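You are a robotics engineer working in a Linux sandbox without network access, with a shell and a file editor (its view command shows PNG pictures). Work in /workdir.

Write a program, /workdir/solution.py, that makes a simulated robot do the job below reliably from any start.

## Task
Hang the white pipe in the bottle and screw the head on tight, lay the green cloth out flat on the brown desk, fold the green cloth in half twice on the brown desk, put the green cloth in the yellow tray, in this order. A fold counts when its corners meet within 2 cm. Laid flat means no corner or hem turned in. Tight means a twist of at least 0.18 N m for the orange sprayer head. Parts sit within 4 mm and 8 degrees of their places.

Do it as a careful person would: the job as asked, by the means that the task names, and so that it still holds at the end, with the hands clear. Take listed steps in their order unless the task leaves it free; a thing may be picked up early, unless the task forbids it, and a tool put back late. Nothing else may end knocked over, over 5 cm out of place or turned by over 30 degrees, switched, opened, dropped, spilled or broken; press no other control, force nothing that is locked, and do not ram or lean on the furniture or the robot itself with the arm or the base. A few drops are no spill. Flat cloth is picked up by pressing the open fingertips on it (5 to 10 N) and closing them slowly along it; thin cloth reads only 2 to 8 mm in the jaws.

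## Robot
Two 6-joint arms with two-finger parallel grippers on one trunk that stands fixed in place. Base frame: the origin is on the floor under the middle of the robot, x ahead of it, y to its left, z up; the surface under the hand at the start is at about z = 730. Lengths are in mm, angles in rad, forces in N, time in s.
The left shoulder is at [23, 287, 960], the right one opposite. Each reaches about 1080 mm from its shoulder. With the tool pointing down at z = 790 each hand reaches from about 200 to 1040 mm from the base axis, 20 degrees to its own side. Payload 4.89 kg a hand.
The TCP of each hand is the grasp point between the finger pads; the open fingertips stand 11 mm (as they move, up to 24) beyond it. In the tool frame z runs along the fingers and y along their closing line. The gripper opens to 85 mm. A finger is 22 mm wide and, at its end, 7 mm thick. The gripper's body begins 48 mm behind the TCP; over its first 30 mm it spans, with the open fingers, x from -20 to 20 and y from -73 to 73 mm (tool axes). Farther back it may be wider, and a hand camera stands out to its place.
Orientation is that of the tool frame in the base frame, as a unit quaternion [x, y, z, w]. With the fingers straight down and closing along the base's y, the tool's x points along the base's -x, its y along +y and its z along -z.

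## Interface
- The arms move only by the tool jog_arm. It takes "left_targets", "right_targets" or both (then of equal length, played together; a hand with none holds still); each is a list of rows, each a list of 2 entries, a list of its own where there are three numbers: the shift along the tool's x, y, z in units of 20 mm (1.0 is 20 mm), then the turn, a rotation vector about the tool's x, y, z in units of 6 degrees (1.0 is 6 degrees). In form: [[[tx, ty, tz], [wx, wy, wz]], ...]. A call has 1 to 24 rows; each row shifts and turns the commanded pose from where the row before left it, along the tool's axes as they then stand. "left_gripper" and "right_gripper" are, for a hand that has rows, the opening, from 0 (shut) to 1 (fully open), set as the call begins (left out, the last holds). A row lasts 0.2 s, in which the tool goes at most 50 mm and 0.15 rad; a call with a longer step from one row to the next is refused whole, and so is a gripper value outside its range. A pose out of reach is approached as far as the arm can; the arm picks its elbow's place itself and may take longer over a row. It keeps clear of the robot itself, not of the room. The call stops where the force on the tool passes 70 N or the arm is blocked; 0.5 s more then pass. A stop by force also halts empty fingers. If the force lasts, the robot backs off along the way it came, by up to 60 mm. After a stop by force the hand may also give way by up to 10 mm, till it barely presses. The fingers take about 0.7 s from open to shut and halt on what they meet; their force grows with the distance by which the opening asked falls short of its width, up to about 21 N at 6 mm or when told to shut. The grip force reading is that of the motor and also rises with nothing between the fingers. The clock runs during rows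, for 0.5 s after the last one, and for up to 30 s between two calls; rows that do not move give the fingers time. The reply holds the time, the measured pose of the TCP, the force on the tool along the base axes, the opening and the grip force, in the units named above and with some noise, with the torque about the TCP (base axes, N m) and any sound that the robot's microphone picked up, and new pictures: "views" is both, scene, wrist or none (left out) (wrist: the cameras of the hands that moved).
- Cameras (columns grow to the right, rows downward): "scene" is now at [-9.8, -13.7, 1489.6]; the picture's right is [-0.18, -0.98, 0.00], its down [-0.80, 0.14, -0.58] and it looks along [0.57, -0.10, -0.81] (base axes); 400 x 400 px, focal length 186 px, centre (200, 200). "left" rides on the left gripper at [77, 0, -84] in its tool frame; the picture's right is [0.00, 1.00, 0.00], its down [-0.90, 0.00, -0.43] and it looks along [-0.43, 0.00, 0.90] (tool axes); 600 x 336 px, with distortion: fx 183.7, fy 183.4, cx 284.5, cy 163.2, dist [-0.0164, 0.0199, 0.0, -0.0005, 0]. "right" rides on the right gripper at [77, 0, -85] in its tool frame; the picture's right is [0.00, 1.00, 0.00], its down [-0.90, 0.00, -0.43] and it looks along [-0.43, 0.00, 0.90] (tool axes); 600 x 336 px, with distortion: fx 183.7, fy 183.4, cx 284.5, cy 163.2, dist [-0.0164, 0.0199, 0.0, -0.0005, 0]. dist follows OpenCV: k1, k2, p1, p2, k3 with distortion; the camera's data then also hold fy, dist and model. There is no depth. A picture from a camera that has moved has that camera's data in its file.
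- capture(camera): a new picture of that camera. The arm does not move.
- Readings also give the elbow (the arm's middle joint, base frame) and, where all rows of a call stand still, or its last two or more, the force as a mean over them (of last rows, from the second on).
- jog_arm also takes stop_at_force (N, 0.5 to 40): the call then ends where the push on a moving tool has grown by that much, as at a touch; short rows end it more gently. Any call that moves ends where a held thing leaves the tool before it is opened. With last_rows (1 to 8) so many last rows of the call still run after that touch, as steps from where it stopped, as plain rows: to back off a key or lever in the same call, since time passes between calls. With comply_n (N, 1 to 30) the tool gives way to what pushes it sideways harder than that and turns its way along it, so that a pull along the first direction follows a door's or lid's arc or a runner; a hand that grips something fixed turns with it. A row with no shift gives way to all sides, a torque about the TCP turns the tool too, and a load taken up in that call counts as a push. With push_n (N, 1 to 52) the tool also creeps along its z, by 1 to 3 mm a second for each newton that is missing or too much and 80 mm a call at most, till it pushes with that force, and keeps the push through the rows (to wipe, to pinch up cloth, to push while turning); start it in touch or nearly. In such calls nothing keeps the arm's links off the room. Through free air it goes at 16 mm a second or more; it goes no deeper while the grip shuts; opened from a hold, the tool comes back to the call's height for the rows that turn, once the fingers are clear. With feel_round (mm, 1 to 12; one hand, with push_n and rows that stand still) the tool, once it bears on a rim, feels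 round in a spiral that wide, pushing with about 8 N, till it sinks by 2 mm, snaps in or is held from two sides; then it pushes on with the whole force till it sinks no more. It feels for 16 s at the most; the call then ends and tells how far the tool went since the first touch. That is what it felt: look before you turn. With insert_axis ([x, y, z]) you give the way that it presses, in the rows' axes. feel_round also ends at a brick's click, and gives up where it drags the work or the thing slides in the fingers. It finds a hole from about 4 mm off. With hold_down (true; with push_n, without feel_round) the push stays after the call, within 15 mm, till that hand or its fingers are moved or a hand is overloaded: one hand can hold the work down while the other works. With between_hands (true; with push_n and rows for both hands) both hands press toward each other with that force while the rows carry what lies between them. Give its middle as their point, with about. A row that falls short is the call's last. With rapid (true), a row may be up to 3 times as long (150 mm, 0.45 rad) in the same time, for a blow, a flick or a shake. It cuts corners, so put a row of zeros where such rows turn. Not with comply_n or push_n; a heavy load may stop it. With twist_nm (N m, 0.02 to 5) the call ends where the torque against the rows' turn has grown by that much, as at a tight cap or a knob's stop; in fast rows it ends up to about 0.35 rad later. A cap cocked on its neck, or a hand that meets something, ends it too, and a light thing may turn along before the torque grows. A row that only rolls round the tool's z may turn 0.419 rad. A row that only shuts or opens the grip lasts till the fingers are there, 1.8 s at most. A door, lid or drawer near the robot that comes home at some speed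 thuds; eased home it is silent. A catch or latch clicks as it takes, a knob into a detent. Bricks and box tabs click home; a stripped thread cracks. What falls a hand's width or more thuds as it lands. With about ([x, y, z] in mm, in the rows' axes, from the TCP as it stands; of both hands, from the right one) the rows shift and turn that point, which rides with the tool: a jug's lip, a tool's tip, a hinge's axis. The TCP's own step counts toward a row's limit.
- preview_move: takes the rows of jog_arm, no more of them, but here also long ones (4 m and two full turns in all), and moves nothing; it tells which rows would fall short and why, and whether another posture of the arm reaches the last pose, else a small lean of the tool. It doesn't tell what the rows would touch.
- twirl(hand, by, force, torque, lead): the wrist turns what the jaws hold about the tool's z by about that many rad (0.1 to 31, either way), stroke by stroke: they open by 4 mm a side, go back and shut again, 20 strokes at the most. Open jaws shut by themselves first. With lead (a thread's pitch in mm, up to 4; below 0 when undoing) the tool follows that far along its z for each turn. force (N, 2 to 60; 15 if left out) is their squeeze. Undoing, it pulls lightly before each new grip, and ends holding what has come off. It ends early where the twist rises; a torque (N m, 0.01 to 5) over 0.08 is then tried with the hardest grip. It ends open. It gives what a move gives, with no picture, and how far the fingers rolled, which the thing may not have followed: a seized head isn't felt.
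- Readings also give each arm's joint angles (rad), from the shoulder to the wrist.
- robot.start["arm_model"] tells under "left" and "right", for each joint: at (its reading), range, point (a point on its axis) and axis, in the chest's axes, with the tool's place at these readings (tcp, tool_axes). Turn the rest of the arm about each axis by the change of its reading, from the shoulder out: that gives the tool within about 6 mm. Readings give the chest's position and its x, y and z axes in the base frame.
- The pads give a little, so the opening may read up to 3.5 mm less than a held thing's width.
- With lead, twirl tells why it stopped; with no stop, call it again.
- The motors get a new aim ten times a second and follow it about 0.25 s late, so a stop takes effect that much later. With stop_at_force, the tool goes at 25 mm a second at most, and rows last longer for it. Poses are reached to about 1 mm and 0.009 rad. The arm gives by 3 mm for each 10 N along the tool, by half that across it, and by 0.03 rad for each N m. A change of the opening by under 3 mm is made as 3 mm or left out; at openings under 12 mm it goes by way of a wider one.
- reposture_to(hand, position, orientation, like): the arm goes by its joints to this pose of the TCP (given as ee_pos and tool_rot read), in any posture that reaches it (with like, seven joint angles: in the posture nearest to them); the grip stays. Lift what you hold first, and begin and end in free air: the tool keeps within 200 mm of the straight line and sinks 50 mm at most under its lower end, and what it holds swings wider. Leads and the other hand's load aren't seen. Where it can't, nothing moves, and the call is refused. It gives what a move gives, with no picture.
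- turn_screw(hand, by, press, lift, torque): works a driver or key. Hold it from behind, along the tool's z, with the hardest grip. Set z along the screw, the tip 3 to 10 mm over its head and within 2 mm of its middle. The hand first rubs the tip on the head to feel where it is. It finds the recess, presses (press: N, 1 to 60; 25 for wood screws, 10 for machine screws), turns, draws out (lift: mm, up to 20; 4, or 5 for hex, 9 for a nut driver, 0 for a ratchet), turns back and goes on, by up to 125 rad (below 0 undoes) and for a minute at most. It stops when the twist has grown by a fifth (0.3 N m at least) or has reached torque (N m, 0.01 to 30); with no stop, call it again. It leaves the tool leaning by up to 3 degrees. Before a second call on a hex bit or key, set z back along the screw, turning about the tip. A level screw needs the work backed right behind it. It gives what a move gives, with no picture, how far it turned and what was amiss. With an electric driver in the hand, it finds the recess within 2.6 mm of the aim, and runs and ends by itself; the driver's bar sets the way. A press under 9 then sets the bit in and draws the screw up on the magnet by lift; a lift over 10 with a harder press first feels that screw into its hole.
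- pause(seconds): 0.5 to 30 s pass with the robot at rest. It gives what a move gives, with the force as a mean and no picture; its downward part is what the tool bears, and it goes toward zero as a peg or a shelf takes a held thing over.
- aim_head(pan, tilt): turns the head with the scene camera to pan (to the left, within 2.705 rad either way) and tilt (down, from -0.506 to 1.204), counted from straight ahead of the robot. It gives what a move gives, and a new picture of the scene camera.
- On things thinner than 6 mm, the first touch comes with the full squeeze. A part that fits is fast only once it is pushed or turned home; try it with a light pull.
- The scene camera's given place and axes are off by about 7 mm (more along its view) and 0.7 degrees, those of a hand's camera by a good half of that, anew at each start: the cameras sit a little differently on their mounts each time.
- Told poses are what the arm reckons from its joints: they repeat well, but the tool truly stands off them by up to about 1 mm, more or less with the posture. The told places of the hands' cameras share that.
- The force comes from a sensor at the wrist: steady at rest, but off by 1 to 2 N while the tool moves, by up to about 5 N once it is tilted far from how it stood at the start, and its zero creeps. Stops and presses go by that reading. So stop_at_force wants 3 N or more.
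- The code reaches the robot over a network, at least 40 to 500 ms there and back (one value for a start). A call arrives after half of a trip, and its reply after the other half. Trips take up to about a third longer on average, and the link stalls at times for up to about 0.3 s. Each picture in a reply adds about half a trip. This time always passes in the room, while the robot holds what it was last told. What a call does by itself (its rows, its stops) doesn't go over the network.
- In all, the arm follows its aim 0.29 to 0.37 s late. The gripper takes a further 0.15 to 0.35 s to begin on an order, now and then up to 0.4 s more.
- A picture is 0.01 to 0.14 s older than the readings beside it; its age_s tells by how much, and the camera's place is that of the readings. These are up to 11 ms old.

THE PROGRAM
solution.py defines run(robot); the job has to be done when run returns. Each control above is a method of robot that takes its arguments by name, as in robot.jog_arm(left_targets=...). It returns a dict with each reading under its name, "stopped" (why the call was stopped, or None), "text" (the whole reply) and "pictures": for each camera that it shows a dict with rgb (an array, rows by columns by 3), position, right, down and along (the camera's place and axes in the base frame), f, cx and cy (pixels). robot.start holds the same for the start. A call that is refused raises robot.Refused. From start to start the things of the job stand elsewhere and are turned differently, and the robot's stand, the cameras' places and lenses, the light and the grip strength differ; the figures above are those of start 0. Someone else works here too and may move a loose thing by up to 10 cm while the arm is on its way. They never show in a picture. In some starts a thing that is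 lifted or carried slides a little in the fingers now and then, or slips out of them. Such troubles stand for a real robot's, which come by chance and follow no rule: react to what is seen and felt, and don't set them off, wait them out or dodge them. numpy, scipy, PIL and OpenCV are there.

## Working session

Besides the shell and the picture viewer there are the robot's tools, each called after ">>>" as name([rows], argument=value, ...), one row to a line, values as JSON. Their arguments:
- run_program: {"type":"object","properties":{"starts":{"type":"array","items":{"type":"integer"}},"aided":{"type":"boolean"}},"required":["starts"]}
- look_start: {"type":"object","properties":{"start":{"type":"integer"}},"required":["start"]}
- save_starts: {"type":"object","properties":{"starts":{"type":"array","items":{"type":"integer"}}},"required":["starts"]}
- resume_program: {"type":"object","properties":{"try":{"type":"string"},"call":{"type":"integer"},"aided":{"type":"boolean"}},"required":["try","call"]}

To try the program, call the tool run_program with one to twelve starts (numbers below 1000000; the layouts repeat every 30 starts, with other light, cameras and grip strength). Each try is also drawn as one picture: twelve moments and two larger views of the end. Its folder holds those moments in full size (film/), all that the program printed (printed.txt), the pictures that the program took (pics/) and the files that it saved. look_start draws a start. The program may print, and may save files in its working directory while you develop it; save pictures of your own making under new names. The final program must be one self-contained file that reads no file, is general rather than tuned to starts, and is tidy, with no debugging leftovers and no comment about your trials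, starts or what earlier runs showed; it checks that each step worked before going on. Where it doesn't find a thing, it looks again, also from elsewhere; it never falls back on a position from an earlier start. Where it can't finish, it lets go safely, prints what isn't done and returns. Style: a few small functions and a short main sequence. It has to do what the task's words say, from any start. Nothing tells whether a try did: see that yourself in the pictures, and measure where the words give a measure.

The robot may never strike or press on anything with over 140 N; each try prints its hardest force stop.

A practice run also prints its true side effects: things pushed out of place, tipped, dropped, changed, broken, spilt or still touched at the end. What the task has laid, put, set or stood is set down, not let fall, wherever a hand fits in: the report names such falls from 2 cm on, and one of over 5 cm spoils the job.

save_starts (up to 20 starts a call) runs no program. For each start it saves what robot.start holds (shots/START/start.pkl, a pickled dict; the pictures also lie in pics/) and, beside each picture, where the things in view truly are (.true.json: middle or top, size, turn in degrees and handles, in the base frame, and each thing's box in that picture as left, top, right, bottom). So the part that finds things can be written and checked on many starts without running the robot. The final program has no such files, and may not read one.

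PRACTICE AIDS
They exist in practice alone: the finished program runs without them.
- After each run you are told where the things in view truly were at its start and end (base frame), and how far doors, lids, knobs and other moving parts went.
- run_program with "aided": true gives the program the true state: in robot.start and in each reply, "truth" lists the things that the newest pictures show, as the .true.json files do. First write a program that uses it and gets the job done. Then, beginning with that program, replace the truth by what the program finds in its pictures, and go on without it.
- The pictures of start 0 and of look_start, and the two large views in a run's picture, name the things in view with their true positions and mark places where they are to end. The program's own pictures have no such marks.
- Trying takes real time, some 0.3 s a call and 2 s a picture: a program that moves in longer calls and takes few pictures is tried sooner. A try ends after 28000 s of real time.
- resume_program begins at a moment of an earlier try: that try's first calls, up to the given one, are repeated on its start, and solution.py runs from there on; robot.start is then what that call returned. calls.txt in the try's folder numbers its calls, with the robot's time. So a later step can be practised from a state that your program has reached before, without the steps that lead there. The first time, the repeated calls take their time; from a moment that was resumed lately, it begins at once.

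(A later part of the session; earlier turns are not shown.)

```bash
cd /workdir/dev; cat f/c_bottle.py; cat mkf.sh rep.py s.py v.py cv.py flib.py; ls; ls /workdir /workdir/tries 2>/dev/null | tail -40
```

```text
# ---- The tray

ABOVE = NECK + 100
STUB, BODY, LIP, BOTTLE = 10.8, 18.0, 14.5, 53.0


def fly(rig, p, R, grip=None):
    """Takes the right hand to a pose over the tray without touching the bottle."""
    if rig.place("right")[2] < ABOVE - 5:
        rig.go("right", at(rig.place("right"), ABOVE))
    rig.travel({"right": [(at(p, max(p[2], ABOVE)), R), (p, R)]}, grip=grip)
    rig.go("right", p, R)


def sightings(rig, find, around, least):
    """Whatever `find` makes out near a point, from one viewpoint after another."""
    for offset in 2 * [(-40, 0), (-150, 70), (50, -70), (40, 130), (-130, -70), (110, 30)]:
        eye = at(np.clip(around[:2] + offset, [300, -320], [720, 300]), DESK + 360)
        fly(rig, *camera_pose(eye, np.pi, 0.25), grip=85)
        thing = find(rig.look("right"), around)
        tell(rig, find, thing)  #dbg
        if thing.fit > least:
            yield thing
    raise Trouble("could not get at the " + find.__name__.split("_")[1])


class Tray:
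    """The tray, the bottle's neck in it, and the place where the tray belongs."""

    def __init__(self, rig):
        ahead = at(640 * X, DESK)
        patch = yellow_patch(Plan(View(rig.robot.start["pictures"]["scene"]), ahead, 560, RIM, 5.0))
        _, self.place, self.heading = next(sightings(rig, find_tray, patch.mean(0) if len(patch) else ahead, 0.6))
        self.neck = next(sightings(rig, find_bottle, self.place, 0.75)).place
        self.rig, self.home = rig, self.place

    def look(self, slid=0.0):
        """Finds the tray anew; where someone else has moved it to is where it belongs."""
        _, place, heading = next(sightings(self.rig, find_tray, self.place + slid, 0.6))
        if np.linalg.norm(slid) < 10 and dist(place, self.place) > 35:
            self.home = self.home + place - self.place
        spin = wrap(2 * (heading - self.heading)) / 2
        self.neck = place + turn(UP * spin) @ (self.neck - self.place)
        self.place, self.heading = place, heading

    def rim_grasp(self, by):
        """A place to take the rim that is clear of the bottle and in easy reach all the way."""
        def ease(grasp):
            p, R = grasp
            parts = np.array([[0, 40, -60], [0, -40, -60], [60, 0, -85]]) @ R.T
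            clearance = min(dist(at(p + part, DESK), self.neck) for part in parts)
            in_reach = reachable("right", p, R) and reachable("right", p + by, R)
            return min(clearance, 150) + 0.2 * p[1] - 0.1 * p[0] + 999 * in_reach

        sides = [(way(self.heading + k * np.pi / 2), TRAY[k % 2] / 2 - 5) for k in range(4)]
        return max(((at(self.place + half * out + s * normal(out), RIM + 7), tool_down(bearing(out) + side))
                    for out, half in sides for s in (-40, 0, 40) for side in (np.pi / 2, -np.pi / 2)), key=ease)

    def slide(self, goal=None):
        """Slides the tray by its rim to a goal, or back to where it belongs."""
        rig = self.rig
        for _ in range(6):
            by = at(self.home if goal is None else goal, DESK) - self.place
            if np.linalg.norm(by) < 20:
                return
            p, R = self.rim_grasp(by)
            fly(rig, p + 45 * UP, R, 44)
            if rig.go("right", p, R, step=8, stop_at_force=5) and abs(rig.grip("right", 0, 3) - LIP) < 4:
                rig.go("right", p + by, R, step=10)
            log('! rim', rig.width('right'), by[:2].round())  #dbg
            slid = at(rig.place("right") - p, 0)
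            rig.let_go(["right"], 40)
            self.look(slid)
        raise Trouble("the tray would not slide")


# ---- The bottle

POINTING = -2.9


def holds(rig, width):
    return abs(rig.width("right") - width) < 2.5


def rolled(p, R, lowest, highest):
    """R turned about the fingers until the right wrist's roll lies between two angles."""
    roll = posture("right", p, R).roll
    return R @ turn(UP * (np.clip(roll, lowest, highest) - roll))


def look_down(rig, neck, R):
    """The bottle as the right camera sees it from straight above its last known place."""
    fly(rig, at(neck - R @ CAMERA_AT, ABOVE), R)
    bottle = find_bottle(rig.look("right"), neck)  #dbg
    tell(rig, find_bottle, bottle); return bottle  #dbg
    return find_bottle(rig.look("right"), neck)


def find_neck(rig, neck):
    """The bottle's axis, as the mean of looks from two opposite sides."""
    seen = []
    for heading in 4 * [1.0, 1.0 + np.pi]:
        bottle = look_down(rig, neck, tool_down(heading))
        seen = seen[-1:] + [bottle.place] if bottle.fit > 0.75 and dist(bottle.place, neck) < 15 else []
        if len(seen) == 2 and dist(*seen) < 10:
            return np.mean(seen, 0)
        neck = bottle.place if bottle.fit > 0.6 else neck
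    raise Trouble("lost sight of the bottle")


def check_neck(rig, neck, R):
    """The bottle's axis, found anew if it has been moved."""
    return neck if dist(look_down(rig, neck, R).place, neck) < 6 else find_neck(rig, neck)


def pipe_grasp(pipe):
    out = way(pipe.heading)
    R = tool_down(pipe.heading, 0.2 * out)
    p = at(pipe.place + 19.5 * out - 13 * R[:, 2], FLOOR + 27.5)
    return p, rolled(p, R, -2.95, 2.95)


def head_grasp(head):
    p = at(head.place, FLOOR + 57)
    return p, min((tool_down(head.heading + a) for a in (0, np.pi)), key=lambda R: abs(posture("right", p, R).roll))


def pick(rig, find, least, grasp, width, around):
    """Picks up the pipe or the head; tells how it lay and where the hand took it."""
    for thing in sightings(rig, find, around, least):
        p, R = grasp(thing)
        fly(rig, p - 80 * R[:, 2], R, 60)
        close = find(rig.look("right"), thing.place)
        tell(rig, find, close)  #dbg
        if close.fit < least - 0.15 or dist(close.place, thing.place) > 12 or abs(wrap(close.heading - thing.heading)) > 0.2:
            continue
        p, R = grasp(close)
        rig.settle("right", p - 40 * R[:, 2], R, width + 20)
        rig.go("right", p, R, step=5, stop_at_force=4)
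        if dist(rig.place("right"), p) < 5 and abs(rig.grip("right", 0, 3) - width) < 2.5:
            rig.go("right", at(p, ABOVE), step=30)
            if holds(rig, width):
                return close, p, R
        log('! missed', rig.width('right'))  #dbg
        rig.grip("right", width + 20)


def put_back(rig, p, R, width):
    """Sets what the hand may still hold down where it was taken."""
    if rig.width("right") > 3:
        fly(rig, p + 40 * UP, R)
        rig.go("right", p, R, step=4, stop_at_force=4)
        rig.grip("right", width + 20)


def stand_up(rig, neck, top, down):
    """Holds the pipe upright over the neck, as the left camera confirms; tells the hand's rotation, or None."""
    leaning = tool_down(POINTING, -1.3 * way(POINTING))
    rig.go("right", at(neck, NECK + 190), tool_down(POINTING))
    for _ in range(3):
        R = turn(np.cross(leaning @ down, -UP)) @ leaning
        rig.settle("right", at(neck, NECK + 172) - R @ top, R)
        view = rig.look_from("left", at(neck + 280 * Y, 1150), np.pi / 2, 0.95)
        seen = pipe_direction(view, *rig.pose("right"), top, down)
        if seen is None or dist(seen, down) < 0.022:
            break
        down = seen
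    rig.park("left")
    return None if seen is None else R


def lower_pipe(rig, neck, top, R):
    """Lowers the pipe into the bottle and lets go if its flange comes to rest on the neck; tells whether it did."""
    seated = (rig.go("right", at(neck, NECK + 42) - R @ top, R, step=5, stop_at_force=3)
              and not rig.go("right", at(neck, NECK + 6) - R @ top, R, step=2, stop_at_force=4)
              and (rig.place("right") + R @ top)[2] < NECK + 27)
    log('! seat', (rig.place("right") + R @ top)[2] - NECK, seated)  #dbg
    if seated:
        rig.grip("right", 35)
    rig.go("right", at(rig.place("right"), NECK + (100 if seated else 190)), step=15)
    return seated


def hang_pipe(rig, tray):
    for _ in range(5):
        tray.neck = find_neck(rig, tray.neck)
        pipe, p, R = pick(rig, find_pipe, 0.72, pipe_grasp, STUB, tray.place)
        top = R.T @ (at(pipe.place + 16 * way(pipe.heading), FLOOR + 12.5) - p) * [1, 0, 1]
        down = unit(R.T @ (-way(pipe.heading) - 0.07 * UP) * [1, 0, 1])
        tray.neck = check_neck(rig, tray.neck, tool_down(POINTING))
        upright = stand_up(rig, tray.neck, top, down) if holds(rig, STUB) else None
        if upright is not None and lower_pipe(rig, tray.neck, top, upright):
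            return
        put_back(rig, p, R, STUB)
    raise Trouble("the pipe would not go into the bottle")


def hold_bottle(rig, neck):
    toward = way(bearing(neck - BASE["left"]) - 0.15)
    R = tool_down(bearing(-toward), -toward)
    p = at(neck, FLOOR + 84) - 8 * R[:, 2]
    rig.go("left", p - 130 * R[:, 2] + 40 * UP, R, grip=85)
    rig.settle("left", p - 70 * R[:, 2], R)
    rig.go("left", p, R, step=8, stop_at_force=6)
    return abs(rig.grip("left", 0, 3) - BOTTLE) < 4


def leave_bottle(rig):
    if rig.place("left")[2] < ABOVE:
        rig.grip("left", 85)
        rig.withdraw("left", 120)
        rig.park("left")


def head_height(rig):
    return rig.place("right")[2] - NECK


def set_head_on(rig, neck, R):
    """Lowers the held head onto the neck and steadies the bottle; tells whether the head reached the thread."""
    rig.settle("right", at(neck, NECK + 88), R)
    touched = not rig.go("right", at(neck, NECK + 42), R, step=4, stop_at_force=5)
    log('! touch', head_height(rig))  #dbg
    if not (touched and holds(rig, BODY) and head_height(rig) < 65 and hold_bottle(rig, neck)):
        return False
    for _ in range(3):
        if head_height(rig) < 55.7:
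            return head_height(rig) > 47
        sank = not rig.jog({"right": [STILL] * 3}, push_n=12, feel_round=5)
        log('! felt', head_height(rig), sank)  #dbg
        rig.go("right", at(neck, rig.place("right")[2] - 1))
        if sank:
            return head_height(rig) < 57
    return False


def twist(rig, angle, **options):
    n = int(np.ceil(angle / 0.2))
    return rig.jog({"right": [[[0, 0, 0], [0, 0, np.degrees(angle / n) / 6]]] * n + [STILL] * 2}, push_n=8, **options)


def regrip(rig):
    """Takes the head again half a turn back."""
    rig.shift(["right"], 2 * UP)
    rig.grip("right", 50)
    p, R = rig.pose("right")
    rig.travel({"right": [(p + 40 * UP, R @ turn(-UP * a)) for a in (0, np.pi / 2, np.pi)]})
    rig.settle("right", at(p, NECK + 68), R @ turn(-UP * np.pi))
    rig.go("right", at(p, NECK + 49), step=5, stop_at_force=5)
    rig.grip("right", 0, 3)


def tighten(rig):
    """Turns the head until the twist rises, then in small steps until it is firm; tells whether it got there."""
    rig.jog({"right": [STILL] * 3}, push_n=12)
    idle, careful = rig.now["right_torque"][2], 0
    for _ in range(45):
        room = 2.92 - posture("right", *rig.pose("right")).roll
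        if room < 0.1:
            regrip(rig)
        elif careful:
            twist(rig, 0.04)
            careful -= 1
            log('! T', rig.now["right_torque"][2] - idle)  #dbg
            if rig.now["right_torque"][2] - idle > 0.3:
                return True
        elif not twist(rig, min(room, 4.2), twist_nm=0.15):
            careful = 10
    return False


def head_top(rig, neck):
    """How high the head's top stands over the neck, by touch."""
    rig.go("right", at(neck, NECK + 90), grip=0)
    rig.go("right", at(neck, NECK + 60), step=3, stop_at_force=4)
    height = head_height(rig) - FINGERTIP
    rig.go("right", at(neck, ABOVE))
    log('! top', height)  #dbg
    return height


def screw_head(rig, tray):
    for _ in range(6):
        tray.neck = find_neck(rig, tray.neck)
        _, p, R = pick(rig, find_head, 0.62, head_grasp, BODY, tray.place)
        wound = rolled(at(tray.neck, ABOVE), tool_down(np.pi), -2.85, -2.85)
        tray.neck = check_neck(rig, tray.neck, wound)
        if set_head_on(rig, tray.neck, wound):
            break
        rig.go("right", at(rig.place("right"), ABOVE + 10))
        leave_bottle(rig)
        put_back(rig, p, R, BODY)
    else:
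        raise Trouble("the head would not go onto the neck")
    tight = tighten(rig)
    neck = at(rig.place("right"), DESK)
    rig.shift(["right"], 2 * UP)
    rig.let_go(["right"])
    down = head_top(rig, neck) < 51
    leave_bottle(rig)
    tray.look()
    tray.neck = neck
    if not (tight and down):
        raise Trouble("the head did not come tight")


#!/bin/bash
# mkf.sh [final | extra dev file]: builds ../solution.py
cd /workdir/dev/f
if [ "$1" = final ]; then cat a_rig.py b_see.py c_bottle.py d_cloth.py e_main.py | grep -v '#dbg' > /workdir/solution.py
else cat a_rig.py b_see.py c_bottle.py d_cloth.py e_main.py z_dbg.py $1 > /workdir/solution.py; fi
python3 -m py_compile /workdir/solution.py && wc -l /workdir/solution.py
def rep(path, *pairs):
    path = '/workdir/dev/f/' + path; s = open(path).read()
    for a, b in zip(pairs[::2], pairs[1::2]):
        assert s.count(a) == 1, (s.count(a), a)
        s = s.replace(a, b)
    open(path, 'w').write(s)
#!/usr/bin/env python3
"""s.py run [b|c|a] [starts]: the '!' lines per start (b: bottle part, c: cloth part, f: from the flat cloth on)"""
import sys,glob,re
mode = sys.argv[2] if len(sys.argv) > 2 else 'a'
for r in sorted(glob.glob(f'/workdir/runs/{sys.argv[1]}_start*'), key=lambda r: int(r.split('start')[1])):
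    if len(sys.argv) > 3 and r.split('start')[1] not in sys.argv[3].split(','): continue
    out=[]; n=''
    for l in open(r+'/log.txt'):
        if l.startswith('#'): n=l.split()[0]
        if 'left the tool' in l: out.append('SLIP'+n)
        if 'out of reach' in l or 'short' in l: out.append('REACH'+n)
        if 'blocked' in l or 'its limit' in l: out.append('HIT'+n)
        if 'would meet' in l: out.append('MEET'+n)
        if 'thud' in l: out.append('THUD'+n)
        if l.startswith('!'):
            t=l[1:].strip()
            out.append(t+n if t.split()[0] in ('|','AGAIN','TROUBLE','missed','/') else t)
    s=' '.join(out).replace('.00','')
    if mode=='b': s=re.split(r' /[# ]',s)[0]
    if mode=='c': s=re.split(r' /[# ]',s)[-1] if re.search(r' /[# ]',s) else ''
    if mode=='f': s=' '.join(re.findall(r'\|.*?(?:AGAIN.*?#\d+|$)',s))
    print(r.split('start')[1]+':',s)
#!/usr/bin/env python3
"""v.py run cols who starts|- [x0 x1 y0 y1 scale] (env N = at most so many per start): raw crops of captures whose caller starts so"""
exec(open('/workdir/dev/flib.py').read())
run, cols, key = sys.argv[1], int(sys.argv[2]), sys.argv[3]; ims = []
starts = sys.argv[4].split(',') if sys.argv[4] != '-' else sorted((r.split('start')[1] for r in glob.glob(f'/workdir/runs/{run}_start*')), key=int)
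x0, x1, y0, y1, sc = [float(a) for a in sys.argv[5:10]] if len(sys.argv) > 5 else (116, 452, 0, 336, 1)
for s in starts:
    row = []
    for f in sorted(glob.glob(f'/workdir/runs/{run}_start{s}/c*.pkl'), key=lambda f: int(f.split('/c')[-1][:-4])):
        d = pickle.load(open(f, 'rb')); n = f.split('/c')[-1][:-4]
        if key != '-' and not d['who'].startswith(tuple(key.split(','))) and str(int(n)) not in key.split(','): continue
        im = np.asarray(d['pic']['rgb']).astype(np.float32); im = np.clip(im * 115 / max(np.median(im), 30), 0, 255).astype(np.uint8)
        im = cv2.resize(im[int(y0):int(y1), int(x0):int(x1)], None, fx=sc, fy=sc, interpolation=cv2.INTER_CUBIC)
        cv2.putText(im, s + '/' + n, (2, 12), 0, .4, (255, 255, 255)); row.append(im)
    N = int(os.environ.get('N', 99)); ims += row[:N] if N > 0 else row[N:]
tile(ims, cols)
#!/usr/bin/env python3
"""cv.py run cols [starts]: close top views of corners in the inspect captures (first inspection of each series)"""
exec(open('/workdir/dev/flib.py').read())
run, cols = sys.argv[1], int(sys.argv[2]); ims = []
for r in sorted(glob.glob(f'/workdir/runs/{run}_start*'), key=lambda r: int(r.split('start')[1])):
    s = r.split('start')[1]
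    if len(sys.argv) > 3 and s not in sys.argv[3].split(','): continue
    fs = [f for f in sorted(glob.glob(r + '/c*.pkl'), key=lambda f: int(f.split('/c')[-1][:-4]))]
    who = [pickle.load(open(f, 'rb'))['who'] for f in fs]; n = 0
    for i, f in enumerate(fs):
        if not who[i].startswith('inspect') or (who[i - 2].startswith('inspect') and who[i - 1].startswith('inspect')): continue
        n += 1
        if n > int(os.environ.get('N', 2)): break
        v, p, R, T, d = load(f); K = np.array(T['green cloth']['own_corners'], float); cs = Cloth(v, p).corners()
        for k in sorted(np.argsort(np.linalg.norm(K[:, :2] - p[:2], axis=1))[:2]):
            m = K[k] + 22 * unit(K.mean(0) - K[k]); P = Plan(v, m, 48, 732, 0.6)
            im = np.ascontiguousarray(np.clip(P.rgb[::-1, ::-1] * 115 / max(np.median(v.rgb), 30), 0, 255).astype(np.uint8))
            px = lambda q: (int((m[1] + 48 - q[1]) / .6), int((m[0] + 48 - q[0]) / .6))
            cv2.circle(im, px(K[k]), 2, (255, 0, 0), -1); c = min(cs, key=lambda c: dist(c.place, K[k])); cv2.circle(im, px(c.place), 3, (0, 0, 255), 1)
            cv2.putText(im, '%s/%s k%d f%d z%d' % (s, f.split('/c')[-1][:-4], k, c.fit * 100, K[k, 2] - 730), (2, 10), 0, .35, (255, 255, 255)); ims.append(im)
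tile(ims, cols)
import pickle, glob, copy, sys, os, json
for _f in 'a_rig b_see c_bottle d_cloth e_main z_dbg'.split(): exec(compile(open(f'/workdir/dev/f/{_f}.py').read(), _f, 'exec'))
np.set_printoptions(precision=1, suppress=True, linewidth=170)
log = lambda *a: print(*[fmt(x) for x in a])
def load(f):
    d = pickle.load(open(f, 'rb')); h = d['cam']
    p, R = np.array(d['now'][h + '_ee_pos']), Rot.from_quat(d['now'][h + '_tool_rot']).as_matrix()
    v = View(d['pic'], R @ d['shift'])
    for part in gripper_parts(d['now'][h + '_width']): v.hide(p + part @ R.T)
    return v, p, R, d['truth'], d
def tile(ims, cols, out='/workdir/tmp/m.png'):
    ims = [np.clip(i if i.ndim == 3 else np.dstack([i] * 3), 0, 255).astype(np.uint8) for i in ims]
    H, W = max(i.shape[0] for i in ims), max(i.shape[1] for i in ims); M = np.zeros((H * ((len(ims) + cols - 1) // cols), W * cols, 3), np.uint8)
    for k, im in enumerate(ims): M[k // cols * H:k // cols * H + im.shape[0], k % cols * W:k % cols * W + im.shape[1]] = im
    cv2.imwrite(out, M[..., ::-1])
def start_truth(s):
    T = {}
    for f in sorted(glob.glob(f'/workdir/shots/{s}/pics/*.true.json')):
        j = json.load(open(f)); T.update({x['name']: x for x in (j if isinstance(j, list) else j['things'])})
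    return T
arc.py
base.py
bottle.py
bottle_old.py
chain.py
cl.py
cloth.py
cloth_old.py
core.py
cv.py
dbg.py
e1.py
e10.py
e11.py
e12.py
e13.py
e14.py
e15.py
e16.py
e17.py
e18.py
e19.py
e2.py
e20.py
e21.py
e22.py
e23.py
e24.py
e25.py
e26.py
e27.py
e28.py
e29.py
e3.py
e30.py
e31.py
e32.py
e33.py
e34.py
e35.py
e36.py
e37.py
e38.py
e4.py
e5.py
e6.py
e7.py
e8.py
e9.py
ends.py
f
flat.py
flib.py
fold.py
kin_test.py
last.sh
lg.sh
mix.py
mk.sh
mkf.sh
mock.py
mont.py
ortho.py
parts.py
pics.sh
pre.py
raw.py
rep.py
rv.py
s.py
see.py
seq.py
sh.py
sheet.py
sq.sh
t_a.py
t_b.py
t_c.py
t_c2.py
t_cal.py
t_cal2.py
t_cal3.py
t_d.py
t_e.py
t_e2.py
t_f.py
t_first.py
t_flat.py
t_g.py
t_h.py
t_h2.py
t_hv.py
t_k.py
t_p.py
t_pil.py
t_r.py
t_s.py
t_u.py
t_v.py
tell.py
tlib.py
top.py
v.py
zc.py
/workdir:
__pycache__
dev
pics
runs
shots
solution.py
start0
tmp
```

```bash
cd /workdir/dev; python3 s.py 049 c | cut -c1-1500
```

```text
210: 140 edge 10 clean p2.8 hem p2.8 S331 B1 p1.9 S277 [267x310 g17 a88] o94 [274x308 g12 a92] o97 fits 76 79 79 80 in -1 -11 11 1 sides 283 275 301 308 true 271 264 307 303 408 402 z 1 12 10 5 brush 2 fits 77 78 82 81 in -2 -11 11 2 sides 283 274 303 309 true 271 264 308 303 408 403 z 1 12 8 5 fits 81 81 83 82 in -3 -8 8 3 sides 283 274 305 308 true 273 264 309 304 409 405 z 1 10 7 5 |#219 p2.8,2.8 S282 F1 7/12 [138x291 g16] over11 AGAIN the first fold came out uneven#233 recentre p2.5 p1.9 S276 [268x312 g14 a91] o97 [274x308 g11 a93] o100 fits 76 82 63 85 in 12 -16 16 -12 sides 280 278 294 314 true 274 269 309 310 416 406 z 1 4 15 1 brush 2 fits 77 82 82 85 in 3 -6 6 -3 sides 280 279 307 314 true 274 272 314 310 416 412 z 1 4 8 1 fits 76 83 82 85 in 3 -3 3 -3 sides 278 278 310 314 true 274 272 314 310 416 412 z 1 4 9 1 |#295 p2.8,2.8 S282 F1 9/10 [140x285 g11] over7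 AGAIN the first fold came out uneven#309 recentre p2.5 p1.6 S276 [273x311 g13 a92] o98 [277x311 g11 a94] o100 fits 75 84 76 84 in 3 -7 7 -3 sides 283 280 307 314 true 274 268 311 313 415 412 z 1 2 16 1 fits 78 83 84 84 in 2 -6 6 -2 sides 281 279 309 314 true 275 272 312 313 416 415 z 1 2 10 1 |#364 p2.8,2.8 S282 F1 9/10 [138x290 g15] over9 AGAIN the first fold came out uneven#378 TROUBLE the first fold came out uneven#378 t53/10 t75/4 rim 13.90 [2.0, -65.0] t77/5 END max301 t10 t859
211: 
212: 129 edge 9 p4.0 hem p3.5 S262 B1 p2.9 S249 [254x292 g56 a64] o68 [254x292 g56 a64] o68 p10.8 p2.9 S219 [309x273 g28 a92] o98 [310x274 g29 a92] o98 p2.4 p2.4 S238 [310x277 g25 a93] o98 [313x276 g9 a95] o100 fits 80 80 74 82 in 1 3 -3 -1 sides 279 282 314 313 true 273 260 304 314 414 403 z 14 7 24 6 fits 83 83 78 82 in 0 1 -1 0 sides 279 280 314 313 true 274 256 302 314 416 396 z 9 5 17 6 |#248 p2.9,2.9 S282 F1 25/31 [138x297 g17] over13 AGAIN the first fold came out uneven#263 recentre p2.4 p2.0 S276 [265x315 g13 a91] o97 [276x312 g10 a94] o100 fits 79 84 78 85 in 2 -3 3 -2 sides 283 282 308 312 true 273 268 307 317 418 408 z 1 6 16 2 HIT#309 fits 82 86 79 85 in 1 -4 4 -1 sides 283 281 308 311 true 275 268 308 316 418 408 z 1 6 16 2 |#318 p2.9,2.9 S282 F1 21/22 [137x289 g15] over9 AGAIN the first fold came out uneven#332 recentre p2.4 p2.0 S276 [272x312 g10 a93] o100 [275x311 g9 a95] o100 fits 78 84 79 84 in 1 -6 6 -1 sides 284 281 307 312 true 274 269 308 317 420 407 z 1 5 15 2 HIT#378 fits 81 85 80 85 in 3 -3 3 -3 sides 282 282 307 312 true 275 268 308 317 421 406 z 1 5 17 2 |#387 p2.4,2.4 S282 F1 22/22 [139x284 g13] over9 AGAIN the first fold came out uneven#401 TROUBLE the first fold came out uneven#401 t96/2 rim 14.10 [-67.0, 36.0] t95/2 END max299 t20 t891
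213: 131 edge 9 clean p2.9 hem p2.9 S308 B0 p2.9 S225 [307x272 g19 a91] o98 [312x274 g14 a92] o99 fits 58 82 85 86 in 14 10 -10 -14 sides 261 278 313 316 true 268 270 314 312 412 413 z 1 1 5 1 brush 0 fits 0 0 0 0 in 0 0 0 0 sides 276 276 314 314 true 266 270 313 310 409 412 z 1 1 6 1 brush 0 fits 0 0 0 0 in 0 0 0 0 sides 276 276 314 314 true 269 269 314 310 412 411 z 1 1 6 1 p2.9 p2.4 REACH#218 S238 [304x276 g26 a90] o97 [310x276 g25 a92] o99 p2.4 p3.2 S238 [287x276 g21 a82] o88 [284x276 g21 a85] o92 p2.9 p2.9 REACH#269 S238 [302x274 g16 a90] o97 [313x275 g23 a93] o100 clean p2.4 hem p2.9 S350 B0 p2.4 S225 [310x277 g23 a90] o97 [310x277 g23 a91] o99 p4.0 p2.4 REACH#344 S238 [307x279 g22 a92] o99 [319x275 g24 a93] o100 p3.2 p2.9 S238 [282x276 g17 a84] o90 [282x276 g17 a84] o90 p2.9 p2.9 REACH#387 S238 [309x274 g18 a92] o98 [312x276 g13 a94] o100 fits 81 82 64 76 in 7 0 0 -7 sides 277 282 311 316 true 270 271 307 308 399 420 z 9 1 6 15 brush 2 fits 81 86 67 77 in 5 0 0 -5 sides 280 283 311 315 true 270 271 308 308 399 421 z 9 1 5 15 fits 80 86 71 61 in -5 7 -7 5 sides 280 282 311 303 true 270 273 308 308 399 422 z 9 1 4 14 |#425 p2.9,2.9 S282 F1 10/23 [138x306 g17] over19 err -2,-9 0,-6 w12.0 AGAIN the strip's end did not come between the jaws#444 recentre p13.1 p3.2 S276 [272x308 g14 a91] o99 [276x312 g14 a93] o100 fits 76 85 72 77 in 9 -5 5 -9 sides 280 283 305 314 true 272 269 308 308 403 417 z 10 1 10 16 fits 77 85 73 78 in 4 -2 2 -4 sides 280 282 309 314 true 271 270 308 
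214: 
215: 136 edge 9 clean p2.4 hem p1.9 S333 B1 p3.1 S276 [268x310 g12 a90] o97 [276x310 g14 a92] o100 fits 77 84 69 81 in 2 -4 4 -2 sides 283 281 299 303 true 273 267 307 303 405 409 z 1 1 8 9 brush 2 fits 77 84 76 81 in 0 -2 2 0 sides 283 281 303 304 true 273 268 310 303 405 412 z 1 1 4 9 fits 82 85 80 82 in -2 0 0 2 sides 280 279 305 304 true 274 267 311 303 405 412 z 1 1 2 9 |#217 p2.4,2.9 S282 F1 7/16 [138x293 g11] over13 AGAIN the first fold came out uneven#231 recentre p2.4 p2.4 S276 [263x307 g11 a90] o94 [274x308 g12 a93] o100 fits 75 82 70 79 in 5 -5 5 -5 sides 283 283 301 308 true 273 264 311 307 402 415 z 1 1 1 12 HIT#278 fits 81 83 77 82 in 0 -5 5 0 sides 283 279 306 309 true 274 264 313 307 404 416 z 1 1 1 11 |#286 p2.4,2.4 S282 F1 11/13 [138x294 g11] over13 AGAIN the first fold came out uneven#300 recentre p2.9 p2.9 S276 [171x306 g78 a45] o49 [171x306 g78 a45] o49 clean p2.9 hem p2.9 S252 REACH#366 hem REACH#369 p0.0 REACH#374 MEET#374 REACH#375 MEET#375 REACH#377 MEET#377 REACH#378 MEET#378 HIT#379 hem REACH#382 REACH#383 REACH#384 p0.0 REACH#388 hem p4.1 S232 [137x281 g53 a32] o34 p3.1 B1 p1.9 S262 [166x306 g68 a44] o48 [166x306 g68 a44] o48 clean p2.4 B1 p2.4 S268 [189x308 g33 a59] o63 [189x308 g33 a59] o63 p2.4 p9.1 S276 [272x312 g23 a92] o97 [276x312 g22 a94] o100 p2.4 p2.4 S276 [232x313 g22 a76] o80 [232x313 g22 a76] o80 p2.4 p1.9 S276 [265x309 g25 a88] o93 [276x310 g25 a93] o98 clean p3.1 hem p1.9 S348 B0 p2.9 REACH#577 S225 [306x270 g21 a89] o94 [310x276 g21
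216: 129 edge 8 clean p2.5 B0 p2.5 S286 B1 p2.5 S278 [237x312 g31 a79] o83 [237x312 g31 a79] o83 p2.8 p2.5 REACH#187 S192 [296x272 g53 a85] o88 [296x272 g53 a85] o88 p2.5 p2.8 S238 [284x272 g7 a85] o89 [285x274 g8 a86] o89 p1.6 p1.9 REACH#235 S238 [309x279 g15 a92] o98 [314x277 g12 a95] o100 fits 86 85 70 67 in -6 6 -6 6 sides 281 281 315 307 true 276 270 311 305 413 410 z 8 11 11 3 brush 3 fits 85 86 74 76 in 6 -8 8 -6 sides 281 280 300 309 true 276 271 311 309 416 410 z 8 11 11 1 fits 86 86 74 76 in 7 -8 8 -7 sides 280 279 300 311 true 276 271 311 311 417 411 z 8 10 10 1 |#273 p2.5,2.5 S271 F1 8/21 [140x296 g13] over13 AGAIN the first fold came out uneven#289 recentre p2.5 p1.6 S276 [274x303 g36 a89] o94 [277x308 g14 a93] o99 fits 64 84 74 84 in 4 -1 1 -4 sides 280 281 304 308 true 268 272 306 309 415 404 z 7 7 18 1 brush 0 fits 71 84 74 83 in 2 -1 1 -2 sides 280 281 306 308 true 270 272 308 309 418 404 z 6 7 18 1 fits 73 84 81 86 in 1 1 -1 -1 sides 280 280 308 308 true 270 275 310 309 418 407 z 5 7 12 1 |#351 p2.8,2.8 S282 F1 12/15 [138x289 g15] over11 AGAIN the first fold came out uneven#365 recentre p2.5 p1.6 S276 [272x311 g11 a93] o98 [274x312 g11 a93] o100 fits 67 85 65 83 in 18 -19 19 -18 sides 283 283 287 313 true 272 270 303 314 417 403 z 6 6 23 1 brush 2 fits 0 0 0 0 in 0 0 0 0 sides 276 276 314 314 true 270 276 311 315 418 412 z 7 6 7 1 brush 0 fits 0 0 0 0 in 0 0 0 0 sides 276 276 314 314 true 270 276 311 315 418 412 z 7 6 7 1 p2.5 p2.8 S276 [213x314 g15 a72] o77
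217: 165 edge 8 clean p2.3 B0 p3.0 S286 B1 SLIP#203 p1.5 S269 [271x307 g19 a88] o94 [274x308 g11 a92] o99 fits 79 86 76 85 in 1 -5 5 -1 sides 280 277 308 313 true 273 273 308 311 413 412 z 1 1 1 2 fits 81 86 76 84 in 0 -5 5 0 sides 281 277 309 312 true 274 272 309 311 413 413 z 1 1 1 2 |#238 p2.3,2.7 S282 F1 4/12 [138x291 g17] over13 AGAIN the first fold came out uneven#252 recentre p2.7 p2.3 S276 [265x309 g11 a91] o97 [276x308 g11 a94] o98 fits 80 84 65 85 in 7 -8 8 -7 sides 282 282 304 315 true 276 271 312 314 416 414 z 1 1 1 1 brush 2 fits 80 84 73 85 in 5 -5 5 -5 sides 282 282 307 314 true 276 273 314 314 416 417 z 1 1 1 1 fits 82 84 74 85 in 5 -6 6 -5 sides 282 281 307 315 true 276 273 313 314 416 416 z 1 1 1 1 |#314 p2.3,2.3 S282 F1 1/12 [138x295 g20] over15 AGAIN the first fold came out uneven#328 recentre p2.3 p2.3 S276 [271x309 g11 a92] o99 [274x312 g9 a94] o99 fits 79 87 72 86 in 7 -7 7 -7 sides 283 283 305 315 true 275 273 313 315 416 416 z 1 1 1 1 HIT#374 fits 82 87 73 86 in 6 -6 6 -6 sides 280 281 308 316 true 275 274 313 315 416 417 z 1 1 1 1 |#383 p2.7,2.3 S282 F1 1/18 [139x300 g18] over19 err 6,-3 0,-1 w6.1 AGAIN the strip's end did not come between the jaws#402 TROUBLE the strip's end did not come between the jaws#402 t92/0 rim 14.10 [214.0, -109.0] t90/2 END max299 t7 t896
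218: 142 edge 10 clean p2.4 hem p2.9 S345 B1 p2.4 S276 [260x314 g14 a88] o94 [276x312 g12 a94] o97 fits 75 79 69 84 in 6 -6 6 -6 sides 283 283 303 312 true 273 269 309 311 413 410 z 1 10 1 6 brush 2 fits 76 80 76 84 in 2 -5 5 -2 sides 283 281 308 313 true 273 272 309 311 413 412 z 1 10 1 6 fits 82 81 76 83 in 2 -3 3 -2 sides 281 281 310 313 true 273 272 310 310 413 412 z 1 8 1 6 |#223 p2.9,2.4 S282 F1 5/11 [140x288 g13] over9 AGAIN the first fold came out uneven#237 recentre p2.4 p2.4 S276 [274x310 g10 a93] o98 [275x311 g10 a94] o100 fits 76 83 75 85 in 4 -2 2 -4 sides 282 283 309 313 true 274 272 314 313 415 415 z 1 3 1 4 fits 78 83 81 86 in 2 -1 1 -2 sides 281 281 312 314 true 274 274 314 312 415 416 z 1 3 1 4 |#292 p2.4,2.4 S282 F1 6/9 [139x286 g13] over7 AGAIN the first fold came out uneven#306 recentre p2.4 p2.4 S276 [267x310 g18 a89] o96 [276x311 g11 a94] o100 fits 73 82 75 84 in 2 -1 1 -2 sides 281 282 311 313 true 272 271 316 313 415 416 z 1 3 1 3 fits 78 81 80 85 in 0 -1 1 0 sides 281 280 312 312 true 274 272 315 312 415 417 z 1 4 1 3 |#361 p2.9,2.9 S282 F1 3/12 [138x290 g15] over11 AGAIN the first fold came out uneven#375 TROUBLE the first fold came out uneven#375 t97/1 rim 13.90 [128.0, -78.0] t95/1 END max301 t6 t831
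219: 122 edge 10 clean p2.4 hem p2.4 S342 B1 p2.4 S277 [262x306 g11 a87] o91 [274x308 g12 a92] o99 fits 76 85 71 86 in 4 -11 11 -4 sides 284 279 302 312 true 272 268 306 310 414 405 z 1 8 14 1 brush 2 fits 0 0 0 0 in 0 0 0 0 sides 276 276 314 314 true 269 271 312 306 410 411 z 1 8 10 1 brush 3 fits 0 0 0 0 in 0 0 0 0 sides 276 276 314 314 true 269 271 312 308 411 411 z 1 8 10 1 p1.9 p2.4 S276 [273x310 g10 a92] o98 [276x309 g8 a94] o100 fits 80 82 81 76 in 2 3 -3 -2 sides 282 285 309 308 true 273 268 313 312 413 414 z 1 7 12 1 fits 80 83 82 80 in 2 0 0 -2 sides 281 282 310 311 true 274 269 313 312 414 414 z 1 4 11 1 |#243 p2.4,2.4 S282 F1 7/16 [138x294 g20] over17 AGAIN the first fold came out uneven#257 recentre p2.4 p1.9 S276 [270x310 g22 a91] o94 [276x308 g10 a93] o99 fits 76 86 72 77 in 5 -5 5 -5 sides 283 283 305 312 true 275 263 309 315 414 409 z 1 2 16 1 fits 79 87 78 80 in 3 -4 4 -3 sides 281 281 307 312 true 276 265 313 314 415 412 z 1 2 12 1 |#312 p2.4,2.4 S282 F1 7/11 [139x287 g15] over13 AGAIN the first fold came out uneven#326 recentre p2.4 p2.4 S276 [150x306 g59 a44] o46 [150x306 g59 a44] o46 clean p2.4 hem p1.9 S238 B1 p2.4 S278 [172x307 g28 a55] o59 [172x307 g28 a55] o59 p3.1 p1.6 S248 [258x294 g22 a76] o80 [258x294 g22 a76] o80 p1.9 p2.4 S276 [267x308 g24 a89] o95 [272x308 g24 a91] o97 p2.4 p2.4 S276 [265x309 g30 a89] o93 [274x312 g25 a92] o97 clean p5.2 B1 p1.9 S324 B0 p2.4 REACH#503 REACH#505 S213 [287x261 g74 a64] o68 [287x261 g74 a64] o68 p2.9 p2.4 S208 [2
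220: 128 edge 10 p3.2 B1 p4.0 S289 B0 REACH#165 MEET#165 REACH#166 MEET#166 REACH#167 MEET#167 p0.0 B1 p8.4 S298 B0 REACH#190 MEET#190 REACH#191 MEET#191 REACH#192 MEET#192 p0.0 B1 p2.4 S324 B1 p2.4 S287 [220x306 g105 a54] o59 [220x306 g105 a54] o59 p2.4 p2.4 S264 [253x307 g24 a80] o87 [253x307 g24 a80] o87 p2.4 p2.8 S276 [240x312 g14 a82] o87 [240x312 g14 a82] o87 p2.0 p2.8 S276 [270x312 g26 a90] o96 [276x314 g21 a94] o99 clean p1.6 B1 p2.4 S289 B0 p2.4 REACH#331 S237 [308x273 g16 a92] o99 [308x273 g14 a93] o99 fits 84 86 80 60 in -6 8 -8 6 sides 279 280 310 300 true 267 262 306 307 389 419 z 13 2 9 21 brush 3 fits 0 0 0 0 in 0 0 0 0 sides 276 276 314 314 true 267 265 304 309 393 418 z 13 2 9 20 brush 0 fits 0 0 0 0 in 0 0 0 0 sides 276 276 314 314 true 267 265 304 309 393 418 z 13 2 9 20 p2.4 p2.0 S238 [306x274 g16 a91] o96 [310x274 g13 a93] o100 fits 79 62 87 69 in -10 13 -13 10 sides 281 284 312 296 true 262 270 309 301 392 416 z 15 6 6 20 brush 1 fits 78 69 86 52 in -11 -8 8 11 sides 281 268 311 309 true 263 270 309 303 392 418 z 15 5 6 20 brush 3 fits 78 70 86 70 in -9 13 -13 9 sides 280 283 312 296 true 263 272 309 305 395 418 z 15 5 6 19 p2.4 p2.0 S238 [286x276 g18 a85] o90 [292x274 g23 a86] o91 p2.8 p2.4 REACH#447 S238 [300x276 g20 a88] o92 [310x274 g16 a93] o99 fits 85 76 79 84 in 2 -5 5 -2 sides 280 278 296 302 true 259 263 303 296 418 376 z 6 1 1 1 fits 85 76 83 83 in 1 -7 7 -1 sides 281 277 297 303 true 259 264 306 297 418 379 z 5 1 1 1 |#478 p2.4,2.4 REACH#488 M
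221: 128 edge 11 clean p10.7 hem p4.3 S331 B0 p2.3 REACH#172 S247 [298x270 g23 a85] o90 [313x272 g16 a92] o99 fits 83 77 75 77 in -11 8 -8 11 sides 280 278 310 297 true 263 268 313 295 414 393 z 1 1 14 1 brush 3 fits 84 77 75 78 in -10 8 -8 10 sides 280 278 310 298 true 263 268 313 295 414 393 z 1 1 14 1 fits 85 79 79 79 in -2 0 0 2 sides 279 278 311 310 true 264 270 315 298 415 398 z 1 1 6 1 |#210 p2.9,2.9 REACH#219 MEET#219 S282 F1 6/15 [140x286 g14] over9 AGAIN the first fold came out uneven#225 recentre p2.9 p2.0 S276 [260x314 g38 a84] o90 [271x311 g41 a88] o95 p2.3 p9.6 S276 [271x307 g13 a91] o97 [276x310 g11 a93] o98 fits 83 56 87 82 in 8 11 -11 -8 sides 264 277 316 314 true 262 273 310 307 407 409 z 11 16 4 7 brush 1 fits 79 75 86 83 in -5 2 -2 5 sides 279 277 317 312 true 268 273 310 309 407 414 z 11 12 4 7 fits 80 79 86 82 in -6 1 -1 6 sides 279 276 317 312 true 269 273 310 310 407 415 z 11 10 4 7 |#315 p2.3,2.9 REACH#323 MEET#323 S282 F1 18/124 [146x299 g27] over23 AGAIN the first fold came out uneven#329 recentre p2.3 p2.3 S276 [268x302 g41 a82] o88 [268x302 g41 a82] o88 p1.7 p2.0 S276 [272x312 g12 a92] o98 [276x310 g11 a93] o100 fits 78 81 62 82 in 1 -1 1 -1 sides 281 281 312 313 true 273 271 308 308 418 405 z 3 1 1 1 brush 2 fits 0 0 0 0 in 0 0 0 0 sides 276 276 314 313 true 273 271 311 308 417 407 z 3 1 1 1 brush 0 fits 0 0 0 0 in 0 0 0 0 sides 276 276 314 313 true 273 271 311 308 417 407 z 3 1 1 1 p2.3 p2.3 S276 [268x312 g16 a90] o98 [274x310 g14 a93] o98 fits 
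```

```bash
cd /workdir/dev; cat e38.py | head -150; ls /workdir/runs | tail -60 | tr '\n' ' '
```

```text
def clamp(rig, K, d, R, inside):
    p = at(K + inside * d, DESK + 4) - 21 * R[:, 2]
    rig.go('left', p - 50 * d + 100 * UP, R, grip=44)
    rig.settle('left', p - 50 * d + 2 * UP, R)
    rig.go('left', p + 2 * UP, R, step=6, stop_at_force=5)
    log('! w', rig.grip('left', 0, 3), rig.force('left'))

def run(robot):
    robot, rig = begin(robot); rig.look('left'); edge = 545
    rig.go('right', *PARK['right']); kk(robot, '0')
    K, S, M, C = frame(robot); d = unit(K + M - S - C); e = way(1.05); angle = wrap(1.05 - bearing(d)); m = (K + S + M + C) / 4
    end = m - 100 * normal(d) + 100 * normal(e) + turn(UP * angle) @ (K - m)
    shove(rig, m, d, 69, angle, 100, (edge + 40 - end[1]) / e[1]); kk(robot, 'moved')
    K, S, M, C = frame(robot); d = unit(C - K)
    R = tool_down(bearing(normal(d)) + np.pi, -1.15 * d)
    clamp(rig, K, d, R, 26); kk(robot, 'held')
    p = rig.pose('left')[0]; L = 185; V = tool_down(bearing(normal(d)) + np.pi)
    H = tool_down(bearing(normal(d)) + np.pi, -0.6 * d)
    rig.travel({'left': [(at(p + 15 * d, TOUCH + 50), H), (at(p + 120 * d, TOUCH + 170), V), (at(p + 160 * d, TOUCH + L + 40), V)]}, step=20); kk(robot, 'air')
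    q = at([560, 200], DESK)
    rig.go('left', at(q + L * d, TOUCH + L + 40), V)
    rig.go('right', *camera_pose(at(q + L * d + 260 * unit(-Y - X), 880), -0.75 * np.pi, 1.3), grip=85); rig.look('right'); rig.go('right', *PARK['right'])
    rig.travel({'left': [(at(q + (L + 15) * d, TOUCH + L + 10), V), (tcp_for(at(q - 10 * d, DESK + 14), H), H)]}, step=12); kk(robot, 'down')
    rig.travel({'left': [(rig.pose('left')[0] + 8 * UP, None)] * 2}, grip={'left': 24})
    rig.shift('left', -70 * rig.pose('left')[1][:, 2], step=15); kk(robot, 'T')
    report(survey(rig, q + 60 * d, 230))
039_start9 040_start0 040_start1 040_start10 040_start11 040_start14 040_start16 040_start3 040_start4 040_start5 040_start6 040_start8 040_start9 041_start10 041_start14 041_start17 041_start2 041_start21 041_start26 041_start4 041_start7 042_start101 042_start103 042_start104 042_start105 042_start108 042_start111 042_start119 042_start120 042_start121 042_start125 042_start126 042_start127 043_start101 043_start104 043_start105 043_start108 043_start120 043_start121 043_start125 043_start126 043_start132 043_start140 044_start8 045_start8 046_start8 047_start8 048_start0 049_start210 049_start211 049_start212 049_start213 049_start214 049_start215 049_start216 049_start217 049_start218 049_start219 049_start220 049_start221 
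```

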